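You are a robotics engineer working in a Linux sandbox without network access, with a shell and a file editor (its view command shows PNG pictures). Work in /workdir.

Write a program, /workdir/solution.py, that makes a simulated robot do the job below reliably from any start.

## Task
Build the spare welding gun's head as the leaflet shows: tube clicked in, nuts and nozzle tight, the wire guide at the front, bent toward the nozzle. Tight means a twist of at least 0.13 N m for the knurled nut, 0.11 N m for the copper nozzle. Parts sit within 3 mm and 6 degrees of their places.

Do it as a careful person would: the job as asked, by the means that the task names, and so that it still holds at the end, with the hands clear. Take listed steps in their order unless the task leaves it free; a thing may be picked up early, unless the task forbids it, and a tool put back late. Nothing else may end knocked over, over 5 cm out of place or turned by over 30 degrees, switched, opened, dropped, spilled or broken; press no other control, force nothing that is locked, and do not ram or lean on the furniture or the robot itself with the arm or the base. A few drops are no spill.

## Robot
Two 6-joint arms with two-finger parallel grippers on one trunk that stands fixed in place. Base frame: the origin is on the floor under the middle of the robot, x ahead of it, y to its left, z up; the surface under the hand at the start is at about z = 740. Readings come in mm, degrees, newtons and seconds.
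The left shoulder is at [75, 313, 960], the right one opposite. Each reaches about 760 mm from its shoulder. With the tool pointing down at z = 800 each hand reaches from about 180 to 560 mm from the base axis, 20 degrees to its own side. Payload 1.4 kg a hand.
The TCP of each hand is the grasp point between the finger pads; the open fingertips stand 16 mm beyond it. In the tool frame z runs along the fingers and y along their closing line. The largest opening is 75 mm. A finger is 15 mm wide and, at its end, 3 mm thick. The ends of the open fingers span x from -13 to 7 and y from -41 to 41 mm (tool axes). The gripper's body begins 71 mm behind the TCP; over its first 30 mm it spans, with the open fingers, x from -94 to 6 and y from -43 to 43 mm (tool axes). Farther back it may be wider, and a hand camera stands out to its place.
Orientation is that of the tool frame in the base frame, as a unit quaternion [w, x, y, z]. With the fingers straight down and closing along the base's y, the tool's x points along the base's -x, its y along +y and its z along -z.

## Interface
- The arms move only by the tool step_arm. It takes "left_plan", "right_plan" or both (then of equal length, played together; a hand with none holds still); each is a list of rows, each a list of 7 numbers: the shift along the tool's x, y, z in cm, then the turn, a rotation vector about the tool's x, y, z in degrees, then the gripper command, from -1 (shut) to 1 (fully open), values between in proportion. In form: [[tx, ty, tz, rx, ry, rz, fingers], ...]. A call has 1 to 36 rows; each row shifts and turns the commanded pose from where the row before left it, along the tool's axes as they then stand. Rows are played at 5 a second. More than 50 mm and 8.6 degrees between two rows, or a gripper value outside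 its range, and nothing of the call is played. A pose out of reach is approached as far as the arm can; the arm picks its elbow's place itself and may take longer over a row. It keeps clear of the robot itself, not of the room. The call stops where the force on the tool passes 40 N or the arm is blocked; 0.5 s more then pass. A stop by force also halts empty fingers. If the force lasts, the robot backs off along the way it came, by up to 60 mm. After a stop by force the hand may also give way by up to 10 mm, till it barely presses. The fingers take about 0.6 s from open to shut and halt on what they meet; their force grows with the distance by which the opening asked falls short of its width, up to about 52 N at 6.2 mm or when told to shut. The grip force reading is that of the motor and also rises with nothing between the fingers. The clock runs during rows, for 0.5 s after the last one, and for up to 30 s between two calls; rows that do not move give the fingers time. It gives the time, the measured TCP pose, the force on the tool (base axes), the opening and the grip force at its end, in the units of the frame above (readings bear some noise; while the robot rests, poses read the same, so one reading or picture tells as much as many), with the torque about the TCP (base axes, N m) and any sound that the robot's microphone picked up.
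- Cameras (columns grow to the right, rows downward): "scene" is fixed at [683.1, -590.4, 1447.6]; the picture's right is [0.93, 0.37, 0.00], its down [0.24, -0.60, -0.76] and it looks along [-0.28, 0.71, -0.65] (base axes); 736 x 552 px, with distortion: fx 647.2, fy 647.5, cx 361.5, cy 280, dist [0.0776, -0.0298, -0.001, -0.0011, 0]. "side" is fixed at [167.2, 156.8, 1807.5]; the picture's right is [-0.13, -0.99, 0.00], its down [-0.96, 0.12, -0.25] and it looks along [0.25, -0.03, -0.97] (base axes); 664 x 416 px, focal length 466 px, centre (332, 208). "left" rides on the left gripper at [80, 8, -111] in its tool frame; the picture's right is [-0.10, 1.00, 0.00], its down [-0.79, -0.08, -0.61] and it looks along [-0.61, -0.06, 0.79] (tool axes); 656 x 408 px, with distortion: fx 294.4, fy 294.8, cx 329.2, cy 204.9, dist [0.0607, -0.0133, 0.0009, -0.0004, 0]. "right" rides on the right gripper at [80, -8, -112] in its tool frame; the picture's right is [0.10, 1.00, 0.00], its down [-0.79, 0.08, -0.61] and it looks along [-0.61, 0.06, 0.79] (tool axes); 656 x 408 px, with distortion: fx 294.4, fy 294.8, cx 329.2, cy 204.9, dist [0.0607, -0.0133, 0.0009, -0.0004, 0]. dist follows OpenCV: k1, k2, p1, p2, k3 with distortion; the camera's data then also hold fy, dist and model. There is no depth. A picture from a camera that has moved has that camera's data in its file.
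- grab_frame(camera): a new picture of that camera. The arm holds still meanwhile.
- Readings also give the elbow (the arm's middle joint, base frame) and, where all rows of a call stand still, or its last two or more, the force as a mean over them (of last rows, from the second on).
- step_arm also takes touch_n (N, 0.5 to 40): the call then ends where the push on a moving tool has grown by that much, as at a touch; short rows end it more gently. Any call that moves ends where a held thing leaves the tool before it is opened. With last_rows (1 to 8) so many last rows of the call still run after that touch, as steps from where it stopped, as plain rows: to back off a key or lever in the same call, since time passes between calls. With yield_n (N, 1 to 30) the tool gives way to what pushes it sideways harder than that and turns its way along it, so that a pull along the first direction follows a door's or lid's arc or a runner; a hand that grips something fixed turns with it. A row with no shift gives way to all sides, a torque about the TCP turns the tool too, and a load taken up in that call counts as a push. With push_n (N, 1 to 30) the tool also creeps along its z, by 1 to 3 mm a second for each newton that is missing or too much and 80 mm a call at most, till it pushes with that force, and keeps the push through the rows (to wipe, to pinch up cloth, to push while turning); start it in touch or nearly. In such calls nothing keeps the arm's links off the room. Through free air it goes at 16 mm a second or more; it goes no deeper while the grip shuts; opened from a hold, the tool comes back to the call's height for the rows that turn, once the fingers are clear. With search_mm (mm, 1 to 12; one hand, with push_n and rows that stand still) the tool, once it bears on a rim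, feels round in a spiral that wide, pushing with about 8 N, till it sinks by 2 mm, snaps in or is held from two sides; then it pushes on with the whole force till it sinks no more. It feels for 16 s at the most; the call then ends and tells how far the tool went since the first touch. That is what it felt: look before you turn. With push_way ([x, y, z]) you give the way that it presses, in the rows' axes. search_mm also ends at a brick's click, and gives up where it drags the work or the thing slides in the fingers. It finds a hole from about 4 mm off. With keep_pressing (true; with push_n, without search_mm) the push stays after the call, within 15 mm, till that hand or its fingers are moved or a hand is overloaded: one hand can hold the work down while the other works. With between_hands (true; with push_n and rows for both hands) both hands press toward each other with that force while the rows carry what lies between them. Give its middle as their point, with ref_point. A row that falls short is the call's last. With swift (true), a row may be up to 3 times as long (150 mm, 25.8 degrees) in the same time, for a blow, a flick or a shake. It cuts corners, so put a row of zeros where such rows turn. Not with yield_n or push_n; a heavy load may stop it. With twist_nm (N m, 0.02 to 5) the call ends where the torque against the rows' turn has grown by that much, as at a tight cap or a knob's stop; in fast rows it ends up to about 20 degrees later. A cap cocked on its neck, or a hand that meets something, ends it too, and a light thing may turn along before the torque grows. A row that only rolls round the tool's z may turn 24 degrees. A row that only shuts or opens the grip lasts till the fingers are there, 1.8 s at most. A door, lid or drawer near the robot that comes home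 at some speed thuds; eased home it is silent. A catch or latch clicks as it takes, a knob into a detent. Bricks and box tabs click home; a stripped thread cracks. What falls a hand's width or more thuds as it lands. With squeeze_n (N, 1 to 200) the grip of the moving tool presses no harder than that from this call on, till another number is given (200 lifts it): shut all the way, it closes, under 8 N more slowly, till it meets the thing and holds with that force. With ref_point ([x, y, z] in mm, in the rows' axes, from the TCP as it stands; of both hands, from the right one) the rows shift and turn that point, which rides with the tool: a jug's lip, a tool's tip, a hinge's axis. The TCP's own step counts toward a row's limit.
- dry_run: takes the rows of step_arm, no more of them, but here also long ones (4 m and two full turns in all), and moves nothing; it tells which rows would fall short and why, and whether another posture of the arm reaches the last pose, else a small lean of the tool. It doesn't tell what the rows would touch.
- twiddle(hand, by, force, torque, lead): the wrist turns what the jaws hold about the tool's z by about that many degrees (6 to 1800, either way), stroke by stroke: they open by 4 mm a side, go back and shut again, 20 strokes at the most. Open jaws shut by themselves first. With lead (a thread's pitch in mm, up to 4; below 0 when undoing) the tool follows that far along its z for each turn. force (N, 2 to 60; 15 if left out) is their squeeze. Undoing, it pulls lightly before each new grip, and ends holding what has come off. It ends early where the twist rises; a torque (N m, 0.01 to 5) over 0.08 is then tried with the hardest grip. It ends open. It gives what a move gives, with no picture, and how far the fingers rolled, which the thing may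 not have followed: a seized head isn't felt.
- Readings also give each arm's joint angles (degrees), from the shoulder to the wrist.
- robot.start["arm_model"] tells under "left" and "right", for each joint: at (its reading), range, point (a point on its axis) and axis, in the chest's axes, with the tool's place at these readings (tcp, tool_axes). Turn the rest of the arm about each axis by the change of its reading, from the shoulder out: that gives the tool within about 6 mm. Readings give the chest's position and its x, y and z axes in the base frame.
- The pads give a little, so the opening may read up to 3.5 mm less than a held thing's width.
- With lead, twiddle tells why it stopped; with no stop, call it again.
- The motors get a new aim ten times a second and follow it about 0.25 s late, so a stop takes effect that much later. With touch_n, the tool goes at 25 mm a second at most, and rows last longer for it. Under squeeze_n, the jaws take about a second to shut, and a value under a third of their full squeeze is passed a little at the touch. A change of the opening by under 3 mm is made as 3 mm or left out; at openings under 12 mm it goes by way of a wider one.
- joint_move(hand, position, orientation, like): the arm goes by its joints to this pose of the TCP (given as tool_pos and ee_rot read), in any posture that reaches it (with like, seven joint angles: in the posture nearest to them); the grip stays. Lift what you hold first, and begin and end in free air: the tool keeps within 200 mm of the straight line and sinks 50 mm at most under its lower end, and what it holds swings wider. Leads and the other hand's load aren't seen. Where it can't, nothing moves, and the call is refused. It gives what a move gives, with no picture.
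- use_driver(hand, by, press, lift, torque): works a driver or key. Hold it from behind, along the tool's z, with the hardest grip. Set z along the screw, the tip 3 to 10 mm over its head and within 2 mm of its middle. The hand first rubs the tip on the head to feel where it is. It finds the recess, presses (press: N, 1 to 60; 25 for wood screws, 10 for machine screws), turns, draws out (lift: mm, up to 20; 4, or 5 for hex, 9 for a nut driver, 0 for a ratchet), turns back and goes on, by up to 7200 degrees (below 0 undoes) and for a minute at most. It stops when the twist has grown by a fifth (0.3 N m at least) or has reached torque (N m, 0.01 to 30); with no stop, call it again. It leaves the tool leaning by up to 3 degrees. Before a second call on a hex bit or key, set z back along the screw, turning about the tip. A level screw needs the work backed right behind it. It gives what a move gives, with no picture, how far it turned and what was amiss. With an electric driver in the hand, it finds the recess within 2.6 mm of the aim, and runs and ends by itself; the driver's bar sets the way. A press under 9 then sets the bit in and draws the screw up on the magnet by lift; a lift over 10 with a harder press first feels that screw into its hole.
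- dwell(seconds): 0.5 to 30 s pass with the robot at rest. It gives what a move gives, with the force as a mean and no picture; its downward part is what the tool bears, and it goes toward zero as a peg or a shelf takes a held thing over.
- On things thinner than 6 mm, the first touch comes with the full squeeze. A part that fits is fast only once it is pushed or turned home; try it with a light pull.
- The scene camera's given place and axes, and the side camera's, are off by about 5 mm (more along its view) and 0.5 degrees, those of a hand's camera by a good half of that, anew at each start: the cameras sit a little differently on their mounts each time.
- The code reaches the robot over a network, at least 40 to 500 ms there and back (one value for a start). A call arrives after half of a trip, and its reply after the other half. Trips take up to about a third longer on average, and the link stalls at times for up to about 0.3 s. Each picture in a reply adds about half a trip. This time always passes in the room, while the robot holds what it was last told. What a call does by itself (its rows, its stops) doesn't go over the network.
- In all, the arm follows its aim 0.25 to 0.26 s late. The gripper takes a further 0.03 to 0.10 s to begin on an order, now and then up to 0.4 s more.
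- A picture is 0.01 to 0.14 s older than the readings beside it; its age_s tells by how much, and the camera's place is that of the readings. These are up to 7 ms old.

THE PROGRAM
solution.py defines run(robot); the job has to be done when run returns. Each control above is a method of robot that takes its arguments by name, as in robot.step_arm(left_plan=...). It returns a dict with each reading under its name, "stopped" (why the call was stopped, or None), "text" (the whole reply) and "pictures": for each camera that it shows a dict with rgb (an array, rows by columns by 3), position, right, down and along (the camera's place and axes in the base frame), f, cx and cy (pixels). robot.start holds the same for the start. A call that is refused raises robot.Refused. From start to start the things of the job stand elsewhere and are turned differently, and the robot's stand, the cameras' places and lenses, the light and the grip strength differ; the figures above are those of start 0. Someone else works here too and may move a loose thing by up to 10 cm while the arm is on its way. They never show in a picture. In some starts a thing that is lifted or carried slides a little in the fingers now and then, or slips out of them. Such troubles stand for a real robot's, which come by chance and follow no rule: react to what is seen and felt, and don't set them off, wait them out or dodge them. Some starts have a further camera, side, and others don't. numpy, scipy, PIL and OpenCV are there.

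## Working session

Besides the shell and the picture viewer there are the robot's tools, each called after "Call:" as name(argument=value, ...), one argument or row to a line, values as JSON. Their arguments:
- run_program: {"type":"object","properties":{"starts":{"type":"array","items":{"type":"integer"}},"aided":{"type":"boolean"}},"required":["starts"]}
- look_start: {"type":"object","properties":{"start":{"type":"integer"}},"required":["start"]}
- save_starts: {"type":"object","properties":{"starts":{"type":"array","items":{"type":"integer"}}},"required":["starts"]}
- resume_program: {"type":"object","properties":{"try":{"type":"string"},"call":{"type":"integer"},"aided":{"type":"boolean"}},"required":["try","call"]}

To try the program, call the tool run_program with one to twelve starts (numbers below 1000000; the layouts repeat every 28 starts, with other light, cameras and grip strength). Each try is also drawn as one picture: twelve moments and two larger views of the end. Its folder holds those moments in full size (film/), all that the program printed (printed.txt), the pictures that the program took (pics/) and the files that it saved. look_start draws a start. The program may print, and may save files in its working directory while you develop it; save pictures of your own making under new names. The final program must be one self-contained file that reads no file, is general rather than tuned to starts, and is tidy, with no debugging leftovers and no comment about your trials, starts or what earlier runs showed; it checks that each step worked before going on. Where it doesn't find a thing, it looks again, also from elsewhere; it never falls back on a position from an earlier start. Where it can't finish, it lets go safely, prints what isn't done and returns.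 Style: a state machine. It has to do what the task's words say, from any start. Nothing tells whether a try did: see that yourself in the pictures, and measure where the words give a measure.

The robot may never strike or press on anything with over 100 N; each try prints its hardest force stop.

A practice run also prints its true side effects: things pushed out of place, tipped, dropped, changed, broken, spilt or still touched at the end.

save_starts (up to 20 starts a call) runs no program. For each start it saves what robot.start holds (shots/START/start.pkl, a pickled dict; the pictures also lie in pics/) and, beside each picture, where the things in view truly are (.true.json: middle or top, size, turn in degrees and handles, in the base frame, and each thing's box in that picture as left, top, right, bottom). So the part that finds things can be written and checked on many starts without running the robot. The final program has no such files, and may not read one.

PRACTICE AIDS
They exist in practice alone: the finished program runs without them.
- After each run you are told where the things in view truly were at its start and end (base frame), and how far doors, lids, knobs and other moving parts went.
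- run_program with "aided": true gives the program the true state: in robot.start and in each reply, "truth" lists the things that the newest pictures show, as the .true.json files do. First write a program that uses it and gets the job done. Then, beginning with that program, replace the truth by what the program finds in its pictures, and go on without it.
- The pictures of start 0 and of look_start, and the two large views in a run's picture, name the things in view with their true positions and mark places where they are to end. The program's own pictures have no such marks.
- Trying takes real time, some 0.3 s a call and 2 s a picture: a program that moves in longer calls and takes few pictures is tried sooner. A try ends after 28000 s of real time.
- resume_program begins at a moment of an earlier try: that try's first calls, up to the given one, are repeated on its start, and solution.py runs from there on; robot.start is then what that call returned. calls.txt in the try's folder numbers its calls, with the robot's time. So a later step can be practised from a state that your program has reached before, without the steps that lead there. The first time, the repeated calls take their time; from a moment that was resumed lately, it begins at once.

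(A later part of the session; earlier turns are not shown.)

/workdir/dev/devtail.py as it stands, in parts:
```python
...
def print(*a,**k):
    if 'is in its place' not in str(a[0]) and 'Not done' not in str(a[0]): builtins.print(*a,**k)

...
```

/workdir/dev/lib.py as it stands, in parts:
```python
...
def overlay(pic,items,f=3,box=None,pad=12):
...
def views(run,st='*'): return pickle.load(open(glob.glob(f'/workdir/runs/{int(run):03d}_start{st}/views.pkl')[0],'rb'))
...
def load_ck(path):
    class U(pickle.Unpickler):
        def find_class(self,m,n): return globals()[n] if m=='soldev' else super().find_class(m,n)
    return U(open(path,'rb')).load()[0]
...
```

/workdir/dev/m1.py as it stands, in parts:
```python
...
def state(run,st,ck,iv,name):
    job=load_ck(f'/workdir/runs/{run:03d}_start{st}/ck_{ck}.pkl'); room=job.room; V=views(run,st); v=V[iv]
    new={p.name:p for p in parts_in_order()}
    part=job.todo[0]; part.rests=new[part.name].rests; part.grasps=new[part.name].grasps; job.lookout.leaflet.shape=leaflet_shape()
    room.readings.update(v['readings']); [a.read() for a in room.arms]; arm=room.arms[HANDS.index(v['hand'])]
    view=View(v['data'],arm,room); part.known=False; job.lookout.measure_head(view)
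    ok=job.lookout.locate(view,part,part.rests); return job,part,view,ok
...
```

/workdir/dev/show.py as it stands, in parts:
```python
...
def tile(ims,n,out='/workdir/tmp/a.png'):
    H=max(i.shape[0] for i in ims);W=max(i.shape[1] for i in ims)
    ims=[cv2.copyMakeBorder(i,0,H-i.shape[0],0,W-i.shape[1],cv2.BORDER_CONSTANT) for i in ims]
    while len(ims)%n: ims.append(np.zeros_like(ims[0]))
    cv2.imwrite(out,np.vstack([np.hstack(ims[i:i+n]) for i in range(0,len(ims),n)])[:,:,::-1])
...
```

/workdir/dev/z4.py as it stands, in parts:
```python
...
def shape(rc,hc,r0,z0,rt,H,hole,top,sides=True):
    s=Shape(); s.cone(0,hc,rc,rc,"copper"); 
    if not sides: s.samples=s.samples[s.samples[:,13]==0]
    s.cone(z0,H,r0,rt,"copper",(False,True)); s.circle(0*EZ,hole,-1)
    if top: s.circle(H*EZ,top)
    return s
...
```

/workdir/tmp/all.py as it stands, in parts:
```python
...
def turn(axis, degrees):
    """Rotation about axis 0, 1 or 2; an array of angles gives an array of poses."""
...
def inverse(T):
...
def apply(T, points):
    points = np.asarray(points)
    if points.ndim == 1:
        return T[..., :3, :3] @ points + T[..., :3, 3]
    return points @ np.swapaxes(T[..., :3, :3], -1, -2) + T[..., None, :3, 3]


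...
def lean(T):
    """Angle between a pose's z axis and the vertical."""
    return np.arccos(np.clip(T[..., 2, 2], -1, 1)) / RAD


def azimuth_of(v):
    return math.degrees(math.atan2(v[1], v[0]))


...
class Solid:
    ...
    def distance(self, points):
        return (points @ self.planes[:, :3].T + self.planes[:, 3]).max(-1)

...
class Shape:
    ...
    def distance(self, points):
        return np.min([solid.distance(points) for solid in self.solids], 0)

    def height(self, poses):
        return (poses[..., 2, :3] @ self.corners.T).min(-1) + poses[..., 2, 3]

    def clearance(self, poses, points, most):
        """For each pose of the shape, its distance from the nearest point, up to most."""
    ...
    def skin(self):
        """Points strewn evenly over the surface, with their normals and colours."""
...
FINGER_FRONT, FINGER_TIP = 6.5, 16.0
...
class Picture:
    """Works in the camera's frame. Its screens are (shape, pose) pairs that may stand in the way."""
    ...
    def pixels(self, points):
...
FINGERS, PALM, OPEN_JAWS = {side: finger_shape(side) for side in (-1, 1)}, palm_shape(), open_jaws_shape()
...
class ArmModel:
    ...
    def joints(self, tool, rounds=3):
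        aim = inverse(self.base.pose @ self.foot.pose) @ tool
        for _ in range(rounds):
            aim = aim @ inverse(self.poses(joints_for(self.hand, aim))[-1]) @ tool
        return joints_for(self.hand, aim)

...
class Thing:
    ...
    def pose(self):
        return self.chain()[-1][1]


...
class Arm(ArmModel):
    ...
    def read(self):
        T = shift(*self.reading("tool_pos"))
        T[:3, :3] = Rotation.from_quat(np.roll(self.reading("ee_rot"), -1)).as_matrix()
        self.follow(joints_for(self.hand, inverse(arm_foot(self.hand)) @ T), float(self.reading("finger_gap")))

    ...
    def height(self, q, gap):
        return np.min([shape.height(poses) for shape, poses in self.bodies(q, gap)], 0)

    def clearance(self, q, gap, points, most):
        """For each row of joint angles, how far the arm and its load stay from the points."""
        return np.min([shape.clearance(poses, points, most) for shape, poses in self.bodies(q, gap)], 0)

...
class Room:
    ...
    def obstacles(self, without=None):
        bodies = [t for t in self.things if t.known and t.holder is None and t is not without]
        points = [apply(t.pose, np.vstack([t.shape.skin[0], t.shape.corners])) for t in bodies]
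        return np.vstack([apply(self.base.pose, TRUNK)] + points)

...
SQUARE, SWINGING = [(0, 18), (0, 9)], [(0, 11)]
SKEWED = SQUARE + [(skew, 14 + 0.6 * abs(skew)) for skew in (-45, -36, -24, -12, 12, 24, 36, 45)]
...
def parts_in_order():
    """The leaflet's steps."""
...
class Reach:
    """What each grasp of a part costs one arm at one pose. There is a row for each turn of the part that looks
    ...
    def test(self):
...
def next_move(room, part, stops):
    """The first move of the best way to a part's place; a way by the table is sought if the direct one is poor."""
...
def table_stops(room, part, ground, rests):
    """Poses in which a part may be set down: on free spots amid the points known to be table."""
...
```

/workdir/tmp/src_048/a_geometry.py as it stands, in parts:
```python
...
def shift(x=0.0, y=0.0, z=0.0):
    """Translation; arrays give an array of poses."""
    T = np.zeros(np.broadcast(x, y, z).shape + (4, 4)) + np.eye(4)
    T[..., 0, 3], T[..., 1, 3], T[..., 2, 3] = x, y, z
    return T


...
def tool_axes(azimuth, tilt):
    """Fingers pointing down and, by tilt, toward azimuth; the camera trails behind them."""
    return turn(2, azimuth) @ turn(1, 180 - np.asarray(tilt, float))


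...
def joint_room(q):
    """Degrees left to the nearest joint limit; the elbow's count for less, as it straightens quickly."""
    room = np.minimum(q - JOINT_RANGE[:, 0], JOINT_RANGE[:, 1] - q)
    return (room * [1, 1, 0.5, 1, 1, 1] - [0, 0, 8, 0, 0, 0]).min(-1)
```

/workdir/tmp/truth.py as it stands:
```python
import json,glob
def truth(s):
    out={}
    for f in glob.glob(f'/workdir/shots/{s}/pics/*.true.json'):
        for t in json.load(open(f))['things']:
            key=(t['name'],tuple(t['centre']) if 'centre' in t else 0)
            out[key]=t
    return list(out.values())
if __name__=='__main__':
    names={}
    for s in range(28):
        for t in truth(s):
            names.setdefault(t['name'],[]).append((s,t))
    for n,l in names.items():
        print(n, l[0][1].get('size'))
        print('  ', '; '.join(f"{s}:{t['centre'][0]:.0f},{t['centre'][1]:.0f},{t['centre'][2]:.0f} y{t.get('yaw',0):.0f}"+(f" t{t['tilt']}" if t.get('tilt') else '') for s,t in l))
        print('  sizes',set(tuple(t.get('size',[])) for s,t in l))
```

View /workdir/runs/049_start57/film.png

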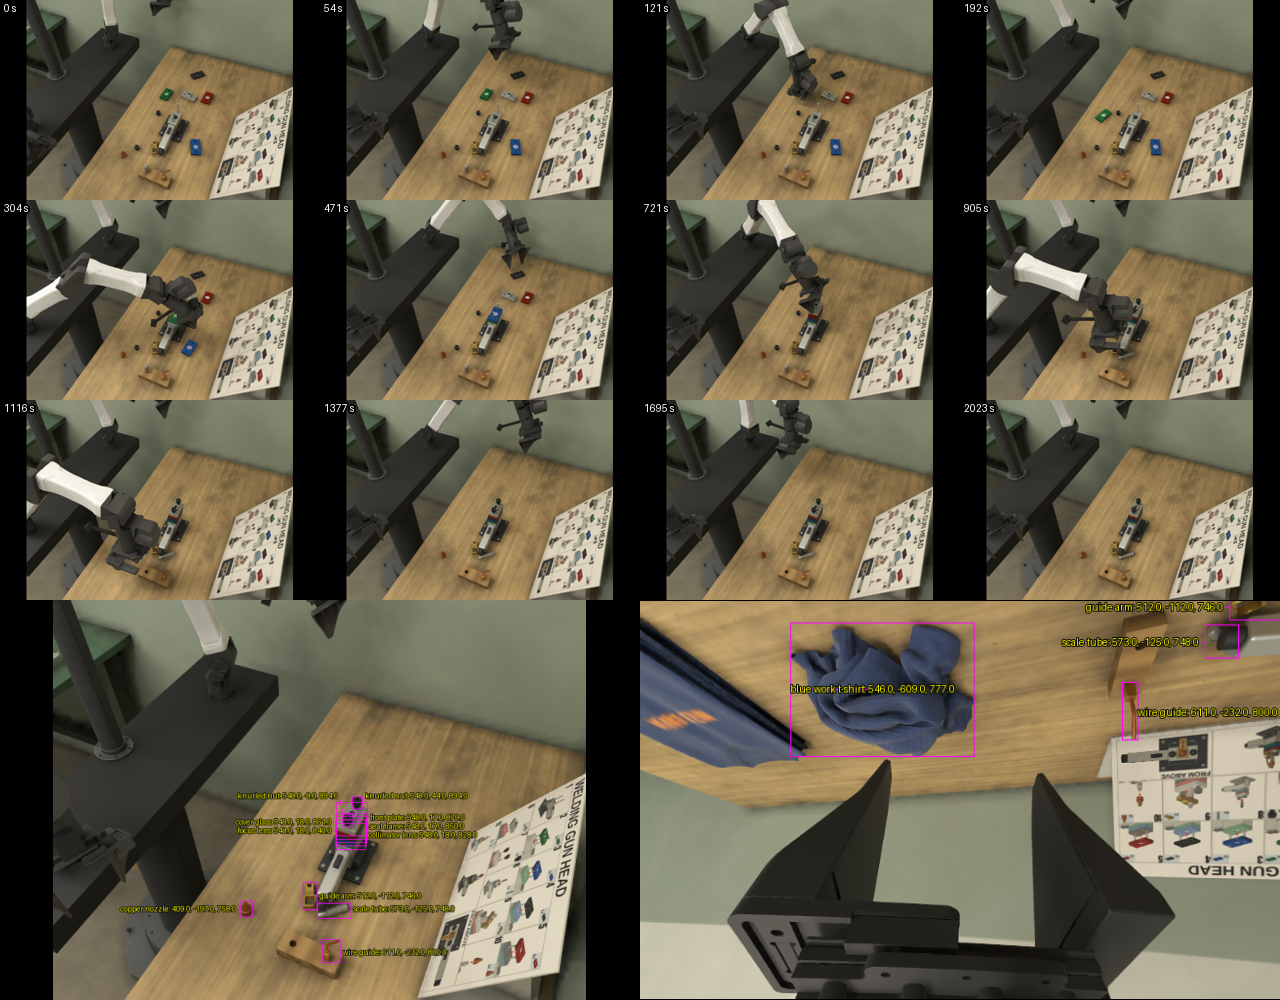

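```bash
cd /workdir/runs; for s in 59 67 63; do echo == $s; n=$(grep -n "wire guide slipped" 049_start$s/trace.txt | head -1 | cut -d: -f1); sed -n "$((n-2)),\$p" 049_start$s/trace.txt | grep -v "RECOVER\|FIND\|NUDGE\|PLAN\|glance" | cut -c1-130 | head -34; done
```

```text
== 59
[495] t=800 FIT wire guide
  [496] DROPPED wire guide at [123.4 19.7 149.2]
[498] TROUBLE the wire guide slipped out of the fingers v131 wire q0.86 c0.81 n85
  [507] confirm True v133..134 from [40.5 171.4 9.1] to [40.3 171.7 9.0] lean 90 q0.75 | q0.68
[507] TROUBLE neither hand can take the wire guide v134 gun q0.87 c0.64 n61; coll q0.87 c0.29 n24; wire q0.68 c0.85 n156
  push left from [-49.5 164.8 31.7] by [70.0 0.0 0.0] tilt 55
  [522] DOUBT v137 knur FAIL q0.29 c0.65 n86; fron FAIL q0.52 c0.57 n49; cove FAIL q0.39 c0.35 n28; seal FAIL q0.51 c0.12 n29; foc
  [526] confirm True v137..139 from [43.7 172.9 6.3] to [46.1 168.7 8.9] lean 90 q0.68 | q0.63X q0.63 | q0.69
[526] TROUBLE neither hand can take the wire guide v139 wire q0.69 c0.93 n134
  push right from [51.9 188.8 31.5] by [12.2 -68.9 0.0] tilt 55
  [547] confirm False v142..145 from [60.0 119.4 9.0] to [60.2 119.6 6.3] lean 90 q0.74 | q0.61X q0.66 | q0.64X q0.70 | q0.67X q0.
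  [557] confirm False v147..150 from [61.3 115.9 9.0] to [60.3 119.2 6.3] lean 90 q0.74 | q0.66X q0.67 | q0.64X q0.71 | q0.66X q0.
  [565] confirm True v152..154 from [61.9 120.8 9.0] to [57.4 119.7 5.7] lean 90 q0.67 | q0.64X q0.64 | q0.73
[565] TROUBLE neither hand can take the wire guide v154 gun q0.87 c0.91 n179; knur q0.74 c0.99 n70; guid q0.86 c0.72 n51; fron q0.
  push right from [52.2 138.4 29.4] by [25.0 -43.3 0.0] tilt 45
  [584] confirm True v157..160 from [72.9 99.8 9.1] to [73.2 98.6 8.9] lean 90 q0.80 | q0.63X q0.69 | q0.61X q0.64 | q0.80
[584] TROUBLE neither hand can take the wire guide v160 guid q0.86 c0.79 n135; fron q0.82 c0.90 n95; knur q0.78 c0.93 n86; knur q0
  push right from [97.4 73.9 34.2] by [-38.3 32.1 0.0] tilt 30
  [603] confirm True v163..166 from [73.1 99.8 9.0] to [72.9 98.9 8.9] lean 90 q0.80 | q0.64X q0.69 | q0.61X q0.67 | q0.77
[603] TROUBLE neither hand can take the wire guide v166 guid q0.85 c0.79 n138; fron q0.86 c0.93 n62; knur q0.76 c0.93 n87; knur q0
  push right from [96.2 74.9 34.2] by [-38.3 32.1 0.0] tilt 30
  [622] confirm True v169..172 from [73.0 100.2 9.0] to [72.9 99.4 9.1] lean 90 q0.82 | q0.60X q0.70 | q0.64X q0.71 | q0.77
[622] TROUBLE neither hand can take the wire guide v172 guid q0.86 c0.79 n143; fron q0.84 c0.94 n94; knur q0.79 c0.93 n87; knur q0
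  push right from [96.3 75.3 34.4] by [-38.3 32.1 0.0] tilt 30
  [641] confirm True v175..178 from [73.3 99.7 9.0] to [72.9 99.0 9.0] lean 90 q0.81 | q0.62X q0.66 | q0.62X q0.69 | q0.83
[641] TROUBLE neither hand can take the wire guide v178 guid q0.84 c0.81 n137; fron q0.84 c0.91 n94; knur q0.78 c0.94 n87; knur q0
[641] t=1085 GIVE_UP wire guide
[641] t=1085 FINISH wire guide
== 67
[642] t=962 FIT wire guide
  [643] DROPPED wire guide at [182.9 42.4 93.8]
[645] TROUBLE the wire guide slipped out of the fingers v203 wire q0.88 c0.82 n82
  [658] confirm False v205..208 from [112.2 77.6 6.1] to [112.4 77.9 6.1] lean 90 q0.67 | q0.67X q0.68 | q0.64X q0.65 | q0.65X q0.
  [664] confirm True v210..211 from [111.8 78.0 6.0] to [112.0 77.6 5.8] lean 90 q0.67 | q0.70
[664] TROUBLE neither hand can take the wire guide v211 gun q0.87 c0.90 n159; guid q0.86 c0.70 n29; coll q0.83 c0.70 n28; seal q0.
  push right from [175.5 48.4 20.1] by [-47.0 17.1 0.0] tilt 30
  [684] confirm True v214..217 from [86.9 85.1 6.0] to [88.1 81.9 9.6] lean 79 q0.68 | q0.60X q0.70 | q0.67X q0.66 | q0.68
[684] TROUBLE neither hand can take the wire guide v217 gun q0.83 c0.90 n176; guid q0.83 c0.77 n123; fron q0.84 c0.93 n65; coll q0
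  push right from [155.4 54.6 23.5] by [-65.8 23.9 0.0] tilt 45
  [704] confirm True v220..223 from [83.2 91.6 6.1] to [83.5 91.9 6.0] lean 90 q0.75 | q0.68X q0.67 | q0.64X q0.63 | q0.75
[704] TROUBLE neither hand can take the wire guide v223 guid q0.84 c0.81 n130; gun q0.87 c0.88 n98; fron q0.82 c0.93 n78; knur q0.
  push right from [147.4 80.6 18.9] by [-50.0 0.0 0.0] tilt 45
  [722] confirm True v226..228 from [54.0 93.7 9.1] to [53.0 95.3 6.0] lean 90 q0.75 | q0.68X q0.74 | q0.69
[722] TROUBLE neither hand can take the wire guide v228 gun q0.79 c0.89 n168; guid q0.84 c0.82 n112; coll q0.86 c0.74 n70; fron q0
  push right from [123.1 85.4 18.9] by [-50.0 0.0 0.0] tilt 45
  [739] confirm True v231..232 from [27.6 91.3 9.4] to [27.2 90.9 9.6] lean 79 q0.72 | q0.77
[739] TROUBLE neither hand can take the wire guide v232 guid q0.85 c0.84 n142; knur q0.80 c0.93 n85; copp q0.83 c0.92 n78; gun q0.
[742] TROUBLE neither hand can push the wire guide v232 guid q0.85 c0.84 n142; knur q0.80 c0.93 n85; copp q0.83 c0.92 n78; gun q0.
[745] TROUBLE neither hand can take the wire guide v232 guid q0.85 c0.84 n142; knur q0.80 c0.93 n85; copp q0.83 c0.92 n78; gun q0.
[745] t=1152 GIVE_UP wire guide
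[745] t=1152 FINISH wire guide
== 63
[391] t=741 FIT wire guide
  [392] DROPPED wire guide at [210.7 51.0 79.1]
[394] TROUBLE the wire guide slipped out of the fingers v105 wire q0.85 c0.82 n88
  [405] confirm True v107..109 from [241.0 78.1 9.6] to [241.2 65.9 32.6] lean 88 q0.69 | q0.56X q0.69 | q0.77
[405] TROUBLE neither hand can take the wire guide v109 wire q0.77 c0.91 n150
  push right from [270.8 34.1 59.6] by [-76.6 64.3 0.0] tilt 30
  [423] confirm True v112..114 from [240.7 79.7 9.6] to [240.8 65.6 31.7] lean 90 q0.68 | q0.62X q0.73 | q0.71
[423] TROUBLE neither hand can take the wire guide v114 wire q0.71 c0.93 n152
  push right from [270.2 34.0 57.4] by [-76.6 64.3 0.0] tilt 30
  [442] confirm True v117..120 from [240.0 80.2 9.6] to [262.5 90.2 4.2] lean 96 q0.78 | q0.50X q0.65 | q0.66X q0.64 | q0.80
[442] TROUBLE neither hand can take the wire guide v120 wire q0.80 c0.72 n53
  push right from [331.6 86.1 24.0] by [-50.0 0.0 0.0] tilt 15
  [457] confirm True v123..124 from [180.6 62.1 9.4] to [178.9 61.4 5.9] lean 90 q0.72 | q0.70
  right width 13 open 31 tilt 20->20 tcp [-14.4 0.0 24.6] STAGE [20.0 -135.0] at [206.4 25.6 6.2] lean 90
[457] t=876 APPROACH wire guide
   v125 gun q0.87 c0.90 n120; coll q0.86 c0.76 n49; focu q0.88 c0.84 n45; seal q0.82 c0.88 n32; wire q0.80 c0.89 n108
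[459] t=880 TAKE wire guide
[468] t=890 SET_DOWN wire guide
  left width 13 open 31 tilt 30->60 tcp [-14.9 0.0 38.3] FIT at [20.0 -135.0 6.2] lean 90
[474] t=905 APPROACH wire guide
   v128 gun q0.86 c0.91 n153; coll q0.89 c0.92 n23; focu q0.89 c0.87 n27; wire q0.62 c0.69 n89
[477] t=915 TAKE wire guide
[485] t=924 FIT wire guide
  [495] hover  off [2.5 0.2 3.8] rot [-0.2 0.1 -0.0] lead [1.5 -1.5 5.2] F [1.4 0.1 -0.6] v134 wire q0.83 c0.90 n57 
  [496] land   off [1.2 0.3 4.4] rot [0.3 -0.0 -0.1] lead [0.4 -0.9 0.7] F [-0.3 0.3 0.3] 
  [498] hover  off [-0.5 -0.1 3.6] rot [-0.2 0.0 0.6] lead [1.9 -0.6 5.1] F [1.2 0.2 -0.7] v135 wire q0.82 c0.89 n57 
  [499] land   off [0.5 1.7 7.3] rot [0.7 -0.4 0.3] lead [1.2 -2.1 -2.0] F [-2.6 -0.3 0.9] 
  [507] hover  off [0.6 -1.3 4.2] rot [-0.0 -0.1 0.4] lead [2.3 -0.1 3.0] F [1.6 0.5 0.8] v139 wire q0.84 c0.89 n57 
  [508] land   off [0.5 -0.2 4.5] rot [0.5 -0.6 -0.1] lead [-0.6 -0.9 -2.4] F [-0.5 -0.2 -0.3] 
  [516] hover  off [0.3 -1.1 5.1] rot [0.0 -0.3 -0.3] lead [1.5 -1.0 4.2] F [0.1 0.2 0.2] v143 wire q0.84 c0.89 n57 
  [517] land   off [-0.2 -0.5 6.2] rot [0.5 -0.5 -0.3] lead [1.1 -1.1 -1.8] F [-0.4 0.5 1.2] 
  [525] hover  off [-1.2 0.1 5.4] rot [0.2 -0.1 0.1] lead [2.3 -1.2 1.5] F [0.7 -0.1 0.6] v147 wire q0.87 c0.84 n53 
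  [526] land   off [-1.6 -0.0 -0.3] rot [0.1 0.1 0.0] lead [2.4 -1.4 1.7] F [1.4 -0.9 -0.6] 
  [527] hang_i off [2.3 1.1 0.8] rot [2.7 -0.0 -0.2] lead [2.8 -2.5 0.4] F [2.0 0.5 1.6] 
```

```bash
cd /workdir/dev; cat ../src/a_geometry.py | sed -n 75,162p; cat > acc.py <<'E'
exec(open('/workdir/dev/lib.py').read())
for run,st in ((49,59),(49,67)):
    job=load_ck(f'/workdir/runs/{run:03d}_start{st}/ck_10.pkl'); room=job.room; part=job.todo[0]
    others=room.obstacles(part); print(st,[a.home for a in room.arms],job.lookout.leaflet.pose[:3,3])
    az,ti=(a.ravel() for a in np.meshgrid(np.arange(0,360,15),np.arange(-20,66,5)))
    hands=tool_axes(az,ti)@shift(z=-FINGER_TIP+3); hands=shift(z=2-FINGERS[1].height(hands))@hands
    for y in range(190,0,-20):
        row=''
        for x in range(-140,300,20):
            c=[]
            for arm in room.arms:
                T=shift(x,y,0)@hands; q=arm.joints(T,1); ok=(joint_room(q)>3)
                ok[ok]=(arm.height(q[ok],31)>0)&(arm.clearance(q[ok],31,others,5)>1) if ok.any() else False
                c.append(len(set(az[ok]%180)))
            row+=' %s%s'%tuple('.123456789ABC'[k] for k in c)
        print('%4d'%y,row)
    print('    ',''.join('%3d'%(x//10) for x in range(-140,300,20)))
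E
time python acc.py
```

```text
def adjoint(T):
    """Carries a small twist from the frame T into its parent's."""
    A = np.zeros((6, 6))
    A[:3, :3] = A[3:, 3:] = T[:3, :3]
    A[:3, 3:] = np.cross(T[:3, 3], T[:3, :3].T).T * RAD
    return A


def blend(A, B, share):
    return A @ twist(untwist(inverse(A) @ B) * share)


def norm(v):
    return np.linalg.norm(v, axis=-1)


def within(points, corners, margin):
    """Which points lie in the box around the corners."""
    return ((points > corners.min(0) - margin) & (points < corners.max(0) + margin)).all(-1)


def lean(T):
    """Angle between a pose's z axis and the vertical."""
    return np.arccos(np.clip(T[..., 2, 2], -1, 1)) / RAD


def azimuth_of(v):
    return math.degrees(math.atan2(v[1], v[0]))


def heading(T):
    return math.degrees(math.atan2(T[1, 0] - T[0, 1], T[0, 0] + T[1, 1]))


def tool_axes(azimuth, tilt):
    """Fingers pointing down and, by tilt, toward azimuth; the camera trails behind them."""
    return turn(2, azimuth) @ turn(1, 180 - np.asarray(tilt, float))


def arm_foot(hand):
    return shift(*(SHOULDER * [1, SIDE[hand], 1]))


def camera_mount(hand):
    right, along = np.array([-0.097 * SIDE[hand], 0.9953, 0]), np.array([-0.6085, -0.0593 * SIDE[hand], 0.7913])
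    T = shift(80, 7.8 * SIDE[hand], -111.4)
    T[:3, :3] = Rotation.from_matrix(np.c_[right, np.cross(along, right), along]).as_matrix()
    return T


def links(hand, q, flaws=(np.eye(4),) * 7):
    """Poses after each of the six joints, and of the TCP, in the arm's own frame."""
    s = SIDE[hand]
    steps = (turn(2, -s * q[..., 0]), shift(x=20) @ turn(1, q[..., 1]), shift(z=UPPER_ARM) @ turn(1, q[..., 2]),
             shift(*FOREARM) @ turn(1, q[..., 3]), shift(z=WRIST_LINK) @ turn(0, s * (90 - q[..., 4])),
             turn(2, -s * q[..., 5]), shift(*WRIST_TO_TCP))
    poses = [np.eye(4)]
    for step, flaw in zip(steps, flaws):
        poses.append(poses[-1] @ step @ flaw)
    return poses[1:]


def joints_for(hand, T):
    """Joint angles for TCP poses in the arm's own frame; out of reach the elbow comes out straight."""
    s = SIDE[hand]
    W = apply(T, -WRIST_TO_TCP)
    swing = np.arctan2(W[..., 1], W[..., 0]) / RAD
    R = turn(2, -swing) @ T
    yaw = np.arccos(np.clip(-s * R[..., 1, 2], -1, 1)) / RAD
    pitch = np.arctan2(R[..., 0, 2], R[..., 2, 2]) / RAD % 360
    U = inverse(turn(1, pitch) @ turn(0, -s * (yaw - 90))) @ R
    roll = -s * np.arctan2(U[..., 1, 0], U[..., 0, 0]) / RAD
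    out = np.hypot(W[..., 0], W[..., 1]) - 20 - WRIST_LINK * np.sin(pitch * RAD)
    up = W[..., 2] - WRIST_LINK * np.cos(pitch * RAD)
    a, b = UPPER_ARM, norm(FOREARM)
    bend = np.arccos(np.clip((out ** 2 + up ** 2 - a * a - b * b) / (2 * a * b), -1, 1))
    shoulder = (np.arctan2(out, up) - np.arctan2(b * np.sin(bend), a + b * np.cos(bend))) / RAD
    elbow = (bend - math.atan2(FOREARM[0], FOREARM[2])) / RAD
    return np.stack([-s * swing, shoulder, elbow, pitch - shoulder - elbow, yaw, roll], -1)


def joint_room(q):
    """Degrees left to the nearest joint limit; the elbow's count for less, as it straightens quickly."""
    room = np.minimum(q - JOINT_RANGE[:, 0], JOINT_RANGE[:, 1] - q)
    return (room * [1, 1, 0.5, 1, 1, 1] - [0, 0, 8, 0, 0, 0]).min(-1)

59 [array([-282.07, -431.64,  215.58]), array([ 317.43, -424.  ,  218.11])] [ 17.96 193.5    0.  ]
 190  6. 3. 6. 2. 5. 3. 2. 21 .3 .3 .4 .5 .5 .4 .6 .4 .7 .2 .6 .8 .8 .8
 170  7. 6. 6. 5. 5. 4. 41 32 22 .2 .3 .3 .3 .5 .5 .6 .7 .8 .8 .8 .8 .8
 150  8. 7. 7. 6. 6. 51 42 32 22 23 14 .5 .4 .6 .6 .8 .7 .9 .9 .8 .9 .9
 130  8. 7. 7. 6. 61 51 42 42 32 24 13 .5 .5 .6 .7 .7 .9 .9 .A .A .A .A
 110  9. 7. 7. 6. 61 51 41 41 22 25 16 .6 17 .7 .8 .9 .9 .A .A .A .A .A
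  90  A. 9. 81 8. 71 61 52 32 33 26 17 18 18 19 19 2A .B .B .5 .1 .2 .6
  70  C2 A1 82 81 41 31 .1 11 12 13 15 18 18 19 .B .C 1C 1C .3 .. .. .2
  50  C3 B3 A2 71 4. .. .. .. .. .. .1 .6 .9 .A .C .C 1C 1C .1 .. .. .1
  30  C4 C4 B2 91 .. 1. .. .. .. .. .. .. .2 .1 .4 .7 .C .C .1 .. .. .1
  10  C5 C4 C3 91 4. .. .. .. .. .. .. .. .. .. .. .5 .B 1C .1 .. .. .1
     -14-12-10 -8 -6 -4 -2  0  2  4  6  8 10 12 14 16 18 20 22 24 26 28
67 [array([-231.82, -503.47,  220.71]), array([ 373.02, -485.96,  217.9 ])] [ 47.62 195.39   0.  ]
 190  .. .. .. .. .. .. .. .. .. .. .. .. .. .. .. .. .. .1 .1 .1 .2 .2
 170  4. 3. 3. 2. 2. .. .. .. .. .. .. .. .. .1 .1 .1 .1 .2 .3 .4 .4 .5
 150  5. 5. 4. 4. 3. 3. 1. .. .. .. .. .. .1 .1 .1 .1 .3 .4 .5 .5 .6 .6
 130  6. 5. 5. 4. 3. 3. 2. 1. 1. .. .. .1 .1 .1 .3 .5 .5 .5 .6 .6 .7 .8
 110  7. 6. 6. 5. 4. 3. 3. 2. 1. .. .1 .2 .4 .4 .5 .6 .6 .6 .5 .4 .5 .7
  90  7. 7. 6. 5. 3. 2. 1. .. .. .1 .2 .4 .5 .6 .7 .8 .8 .7 .2 .. .. .3
  70  8. 8. 7. 6. 2. 2. 1. .. .. .. .. .2 .4 .7 .7 .8 .8 .9 .. .. .. ..
  50  9. 8. 8. 6. 2. .. .. .. .. .. .. .. .. .1 .4 .6 .9 .9 .. .. .. ..
  30  9. 9. 8. 6. 1. .. .. .. .. .. .. .. .. .. .. .2 .9 .A .. .. .. .1
  10  C. B1 A. 7. 3. .. .. .. .. .. .. .. .. .. .. .1 .6 1B .. .. .. .1
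     -14-12-10 -8 -6 -4 -2  0  2  4  6  8 10 12 14 16 18 20 22 24 26 28
real	0m27.974s
user	0m47.612s
sys	0m1.335s
```

```bash
cd /workdir/dev; cat > m2.py <<'E'
exec(open('/workdir/dev/m1.py').read().split("if __name__")[0])
ims=[]
for a in ((49,59,10,160,""),(49,59,10,154,""),(49,67,10,211,""),(49,67,10,223,"")):
    job,part,view,ok=state(*a); room=job.room
    print(a,ok,part.middle,'hold',apply(part.pose,(0,0,32)),'lean %.0f'%lean(part.pose),'axis az %.0f'%azimuth_of(part.pose[:3,2]),'y up %.2f'%part.pose[2,1])
    ims.append(overlay(view,[(part.shape,inverse(view.arm.camera)@part.pose)],300,pad=45))
    for arm in room.arms:
        r=Reach(arm,part,part.grasps,part.pose,0,SKEWED); n0=np.isfinite(r.costs).sum(); r.test(); print('  ',arm.hand,n0,np.isfinite(r.costs).sum(),r.costs.min())
tile(ims,4)
E
time python m2.py
```

```text
(49, 59, 10, 160, '') True [72.46 97.95  9.12] hold [ 80.03 108.63   6.22] lean 90 axis az -126 y up 1.00
   left 4 0 inf
   right 22 6 23.253901222455664
(49, 59, 10, 154, '') True [ 59.76 117.62   9.03] hold [ 70.29 125.41   6.14] lean 90 axis az -144 y up 1.00
   left 0 0 inf
   right 6 0 inf
(49, 67, 10, 211, '') True [112.76  77.66   6.03] hold [126.17  77.15   6.18] lean 90 axis az 165 y up -0.00
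   left 0 0 inf
   right 4 0 inf
(49, 67, 10, 223, '') True [84.45 91.48  6.06] hold [97.78 92.99  6.2 ] lean 90 axis az 174 y up -0.00
   left 0 0 inf
   right 2 0 inf
real	0m9.139s
user	0m10.678s
sys	0m0.263s
```

View /workdir/tmp/a.png

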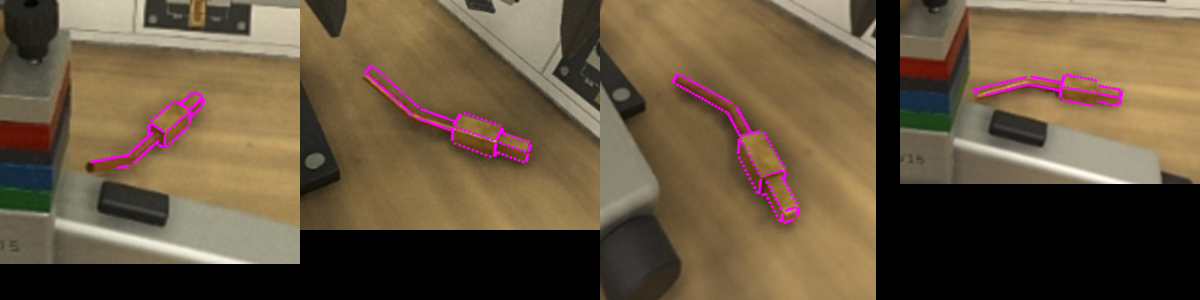

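```bash
cd /workdir/dev; cat > mc.py <<'E'
exec(open('/workdir/dev/lib.py').read())
rng=np.random.default_rng(0); name=sys.argv[1]; N=int(sys.argv[2]); full=len(sys.argv)>3
for run,st in ((49,59),(49,67)):
    job=load_ck(f'/workdir/runs/{run:03d}_start{st}/ck_{dict(wire=10,tube=7)[name]}.pkl'); room=job.room; part=job.todo[0]
    new={p.name:p for p in parts_in_order()}[part.name]; part.rests,part.grasps=new.rests,new.grasps
    others=room.obstacles(part); res=[]; t=time.time()
    while len(res)<N:
        rest=part.rests[rng.integers(4) if name=='wire' else 0][0]; x,y=rng.uniform(-50,260),rng.uniform(20,160)
        part.node.pose=turn(2,rng.uniform(0,360))@rest; part.node.pose=shift(*((x,y,0)-part.middle*[1,1,0]))@part.pose
        pts=apply(part.pose,part.shape.skin[0])
        if min(th.shape.distance(apply(inverse(th.pose),pts)).min() for th in room.things if th.known and th is not part)<1: continue
        best=np.inf
        for arm in room.arms:
            r=Reach(arm,part,part.grasps,part.pose,0,SKEWED); r.test(); best=min(best,r.costs.min())
        if full and best<np.inf:
            try: next_move(room,part,table_stops(room,part,job.lookout.ground,part.rests[:3]))
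            except Trouble: best=999
        res.append((x,y,best))
    res=np.array(res); print(st,name,'ok %.2f easy %.2f noway %d'%((res[:,2]<900).mean(),(res[:,2]<35).mean(),(res[:,2]==999).sum()),'%.1fs each'%((time.time()-t)/N)); print(' fails',res[res[:,2]>900,:2].round().astype(int).tolist())
E
export OMP_NUM_THREADS=1; (python mc.py wire 60 > ../tmp/o1 2>&1 &  python mc.py tube 60 > ../tmp/o2 2>&1; wait); cat ../tmp/o1 ../tmp/o2
```

```text
59 wire ok 0.97 easy 0.82 noway 0 0.2s each
 fails [[119, 151], [73, 147]]
67 wire ok 0.45 easy 0.25 noway 0 0.1s each
 fails [[-3, 103], [22, 125], [71, 85], [161, 137], [-48, 65], [247, 120], [255, 137], [225, 108], [20, 129], [-16, 107], [21, 117], [251, 114], [-2, 120], [222, 145], [147, 130], [70, 107], [44, 96], [139, 74], [83, 138], [228, 154], [100, 160], [34, 114], [97, 50], [37, 150], [50, 150], [-14, 114], [82, 107], [60, 148], [25, 122], [19, 126], [27, 133], [137, 131], [74, 156]]
59 tube ok 0.98 easy 0.87 noway 0 1.8s each
 fails [[112, 32]]
67 tube ok 0.58 easy 0.33 noway 0 1.2s each
 fails [[7, 155], [99, 134], [170, 130], [50, 132], [252, 91], [239, 116], [9, 141], [195, 98], [72, 159], [-3, 103], [130, 47], [22, 125], [10, 152], [95, 135], [233, 135], [4, 102], [255, 137], [225, 108], [114, 52], [3, 101], [21, 117], [11, 156], [171, 138], [222, 145], [138, 47]]
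```

```bash
cd /workdir/dev; export OMP_NUM_THREADS=1; (python mc.py wire 40 f > ../tmp/o1 2>&1 &  python m1b.py > ../tmp/o2 2>&1; wait); cat ../tmp/o1; cat > m2.py <<'E'
exec(open('/workdir/dev/m1.py').read().split("if __name__")[0])
for a in ((49,59,10,160,""),(49,59,10,166,""),(49,59,10,154,""),(49,67,10,211,""),(49,67,10,223,"")):
    job,part,view,ok=state(*a); room=job.room
    print(a,ok,part.middle,'hold',apply(part.pose,(0,0,32)),'lean %.0f'%lean(part.pose),'axis az %.0f'%azimuth_of(part.pose[:3,2]),'y up %.2f'%part.pose[2,1])
    for arm in room.arms:
        r=Reach(arm,part,part.grasps,part.pose,0,SKEWED); n0=np.isfinite(r.costs).sum(); r.test(); print('  ',arm.hand,n0,np.isfinite(r.costs).sum(),r.costs.min())
    try:
        m=next_move(room,part,table_stops(room,part,job.lookout.ground,part.rests[:3])); print('  plan',m.arm.hand,m.width,m.opening,m.grasp[:3,3],'FIT' if m.stop is None else (m.stop[:3,3],lean(m.stop)))
    except Trouble as e: print('  ',e)
E
python m2.py
```

```text
59 wire ok 0.55 easy 0.45 noway 16 1.3s each
 fails [[202, 148], [119, 151], [-49, 140], [4, 141], [-8, 121], [20, 107], [43, 114], [105, 80], [-45, 141], [177, 106], [-45, 126], [144, 154], [76, 147], [79, 136], [168, 152], [158, 120], [73, 147], [129, 104]]
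67 wire ok 0.12 easy 0.10 noway 13 0.6s each
 fails [[153, 148], [209, 73], [192, 88], [-15, 77], [181, 139], [184, 148], [218, 118], [127, 33], [162, 135], [-38, 120], [206, 95], [183, 81], [218, 99], [-23, 117], [4, 114], [123, 51], [-46, 120], [140, 30], [128, 75], [-3, 103], [131, 87], [22, 125], [71, 85], [161, 137], [233, 135], [182, 32], [-48, 65], [247, 120], [255, 137], [225, 108], [20, 129], [129, 95], [-16, 107], [140, 117], [111, 85]]
(49, 59, 10, 160, '') True [72.46 97.95  9.12] hold [ 80.03 108.63   6.22] lean 90 axis az -126 y up 1.00
   left 4 0 inf
   right 22 6 23.25390122245532
   neither hand can take the wire guide
(49, 59, 10, 166, '') True [72.4  98.01  9.13] hold [ 80.   108.67   6.22] lean 90 axis az -126 y up 1.00
   left 4 0 inf
   right 22 6 23.28858797195777
   neither hand can take the wire guide
(49, 59, 10, 154, '') True [ 59.76 117.62   9.03] hold [ 70.29 125.41   6.14] lean 90 axis az -144 y up 1.00
   left 0 0 inf
   right 6 0 inf
   neither hand can take the wire guide
(49, 67, 10, 211, '') True [112.76  77.66   6.03] hold [126.17  77.15   6.18] lean 90 axis az 165 y up -0.00
   left 0 0 inf
   right 4 0 inf
   neither hand can take the wire guide
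(49, 67, 10, 223, '') True [84.45 91.48  6.06] hold [97.78 92.99  6.2 ] lean 90 axis az 174 y up -0.00
   left 0 0 inf
   right 2 0 inf
   neither hand can take the wire guide
```

```bash
cd /workdir/dev; cat > m3.py <<'E'
exec(open('/workdir/dev/m1.py').read().split("if __name__")[0])
job,part,view,ok=state(49,59,10,160,""); room=job.room; arm=room.arms[1]
r=Reach(arm,part,part.grasps,part.pose,0,SKEWED); r.test(); ks=np.flatnonzero(np.isfinite(r.costs.min(0))); print(ks,[180-lean(r.tools[0,k]) for k in ks],part.grasps.hands[ks,:3,3])
stops=table_stops(room,part,job.lookout.ground,part.rests[:3]); print(sorted({tuple(s[:2,3].round(-1)) for s in stops}),np.array(job.lookout.ground).round().tolist())
g=[Reach(a,part,part.grasps,part.goal,part.rise,SQUARE,True) for a in room.arms]; [x.test() for x in g]
for s in stops:
    rs=[Reach(a,part,part.grasps,s,10,SQUARE[:1]) for a in room.arms]; a=rs[1].costs[:,ks].min()
    if np.isfinite(a):
        [x.test() for x in rs]; print(s[:3,3],azimuth_of(s[:3,2]),a,rs[1].costs[:,ks].min(),[(x.costs.min(0)+y.costs.min(0)).min() for x,y in zip(rs,g)],[x.costs.min() for x in rs])
E
python m3.py
```

```text
[376 377 384] [np.float64(29.9780429630309), np.float64(29.9780429630309), np.float64(39.978042901005125)] [[ 0.   11.12  8.73]
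 [ 0.   12.86  9.73]
 [ 0.   10.97 12.76]]
[(np.float64(-160.0), np.float64(-120.0)), (np.float64(20.0), np.float64(-140.0)), (np.float64(180.0), np.float64(-120.0))] [[-60.0, -50.0], [-60.0, 50.0], [200.0, -50.0], [200.0, 50.0], [251.0, 19.0], [-53.0, 119.0], [-297.0, -21.0], [-219.0, -132.0], [-43.0, -119.0], [-162.0, -37.0], [-269.0, 71.0], [-169.0, 43.0], [339.0, -122.0], [241.0, -178.0], [3.0, 119.0], [8.0, 119.0], [7.0, 119.0], [195.0, 8.0], [198.0, 6.0], [206.0, 48.0], [206.0, 48.0], [255.0, -6.0], [266.0, -4.0], [265.0, -26.0], [252.0, -11.0], [275.0, -6.0], [246.0, -10.0], [259.0, -13.0], [281.0, -3.0], [282.0, -3.0], [297.0, -142.0], [298.0, -143.0], [264.0, -99.0], [264.0, -99.0], [99.0, 135.0]]
[  20.   -135.      6.21] -90.0 3.7397705404447783 inf [np.float64(inf), np.float64(inf)] [np.float64(2.397492948028625), np.float64(2.5675373845917853)]
[  20.   -135.      6.21] -70.00000000000001 4.326581017342971 49.84852925666555 [np.float64(inf), np.float64(inf)] [np.float64(2.3657209612164345), np.float64(2.597254218062665)]
[  20.   -135.      6.21] -50.00000000000001 4.707934958595332 6.816867213753548 [np.float64(inf), np.float64(inf)] [np.float64(2.3246979546515067), np.float64(2.4269092606639457)]
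[  20.   -135.      6.21] -30.00000000000001 4.601890379086538 7.0058149052766865 [np.float64(inf), np.float64(inf)] [np.float64(2.609687893899426), np.float64(2.410709417232802)]
[  20.   -135.      6.21] -10.000000000000005 4.095804992898234 6.759202777937652 [np.float64(inf), np.float64(inf)] [np.float64(2.722180674437444), np.float64(2.3750220619423494)]
[  20.   -135.      6.21] 9.999999999999998 3.5117280038789414 6.317590643301672 [np.float64(inf), np.float64(inf)] [np.float64(2.8243700731660955), np.float64(2.325711473837018)]
[  20.   -135.      6.21] 29.999999999999993 3.0345237139751973 5.9108364818278805 [np.float64(inf), np.float64(inf)] [np.float64(2.8939566671551558), np.float64(2.273274903456202)]
[  20.   -135.      6.21] 49.999999999999986 5.380512731171392 inf [np.float64(inf), np.float64(inf)] [np.float64(2.911536791543687), np.float64(2.3490930134716455)]
[  20.   -135.      6.21] -130.00000000000003 4.390645356167351 5.974940445477796 [np.float64(inf), np.float64(inf)] [np.float64(2.434581692139374), np.float64(2.2708393177530475)]
[  20.   -135.      6.21] -109.99999999999999 3.2109584237184814 6.830927336301555 [np.float64(inf), np.float64(inf)] [np.float64(2.4225894971095787), np.float64(2.472685403130558)]
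[-160.   -120.      6.21] -90.0 5.392785421566511 8.927868202535185 [np.float64(inf), np.float64(inf)] [np.float64(2.548772901564763), np.float64(6.110387514987457)]
[-160.   -120.      6.21] -70.00000000000001 3.899281244232187 5.549933199850848 [np.float64(inf), np.float64(inf)] [np.float64(2.6314148771159), np.float64(5.549933199850848)]
[-160.   -120.      6.21] -50.00000000000001 3.390277558806522 5.227763185347168 [np.float64(inf), np.float64(inf)] [np.float64(2.7763336659514914), np.float64(4.922729510150366)]
[-160.   -120.      6.21] -30.00000000000001 3.2887462489763704 5.379503161385381 [np.float64(inf), np.float64(inf)] [np.float64(2.9998882196316012), np.float64(4.707923311324428)]
[-160.   -120.      6.21] -10.000000000000005 3.4587370875198133 5.839070323554385 [np.float64(inf), np.float64(inf)] [np.float64(2.7693927162753265), np.float64(5.132279596947428)]
[-160.   -120.      6.21] 9.999999999999998 4.101131149258226 6.790410658671067 [np.float64(inf), np.float64(inf)] [np.float64(3.0401649517593627), np.float64(6.790410658671067)]
[-160.   -120.      6.21] 29.999999999999993 6.76544431863164 inf [np.float64(inf), np.float64(inf)] [np.float64(2.941737474227724), np.float64(inf)]
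[ 185.   -120.      6.21] -90.0 9.378213966339843 11.352705852901668 [np.float64(inf), np.float64(inf)] [np.float64(7.819726376855778), np.float64(2.6288048077595625)]
[ 185.   -120.      6.21] -70.00000000000001 12.237110381682912 14.605973522011263 [np.float64(inf), np.float64(inf)] [np.float64(inf), np.float64(2.5878784098452887)]
[ 185.   -120.      6.21] -50.00000000000001 10.677449353964167 13.281661948609464 [np.float64(inf), np.float64(inf)] [np.float64(inf), np.float64(2.59625270172542)]
[ 185.   -120.      6.21] -30.00000000000001 7.3039110330553685 10.043464390272186 [np.float64(inf), np.float64(inf)] [np.float64(8.136713400476193), np.float64(2.656825944085871)]
[ 185.   -120.      6.21] -10.000000000000005 5.138527299894822 7.933223624167493 [np.float64(inf), np.float64(inf)] [np.float64(11.539927707984923), np.float64(2.7766737125536074)]
[ 185.   -120.      6.21] 9.999999999999998 3.978942344256935 6.827706687074041 [np.float64(inf), np.float64(inf)] [np.float64(8.126744675647345), np.float64(2.966181211283454)]
[ 185.   -120.      6.21] 29.999999999999993 8.416819630936416 11.384638938704695 [np.float64(inf), np.float64(inf)] [np.float64(7.581543160474773), np.float64(2.7956866601559924)]
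[ 185.   -120.      6.21] -150.0 4.539474322156734 6.151582058513118 [np.float64(inf), np.float64(inf)] [np.float64(4.41807721755772), np.float64(3.0856689955419485)]
[ 185.   -120.      6.21] -130.00000000000003 4.626927057306869 6.229500005102815 [np.float64(inf), np.float64(inf)] [np.float64(4.591223365728447), np.float64(2.869615197198157)]
[ 185.   -120.      6.21] -109.99999999999999 6.35670093843176 8.071426096386947 [np.float64(inf), np.float64(inf)] [np.float64(5.558720414918533), np.float64(2.720636153145204)]
```

```bash
cd /workdir/dev; cat > v1.py <<'E'
exec(open('/workdir/dev/lib.py').read())
V=views(49,63); ims=[]
for i in (107,108,109,118,119,120):
    v=V[i]; p=Picture(v['data']); f=[f for f in v['fits'] if f[0]=='wire guide'][-1]
    c=p.pixels(f[1][:3,3]+f[1][:3,2]*30); box=np.r_[np.maximum(c-(110,80),0),np.minimum(c+(110,80),(656,408))].astype(int)
    ims.append(overlay(p,[(OPEN_JAWS,shift(z=-500))],2,box=box))
tile(ims,3)
E
python v1.py
```

```text
(no output)
```

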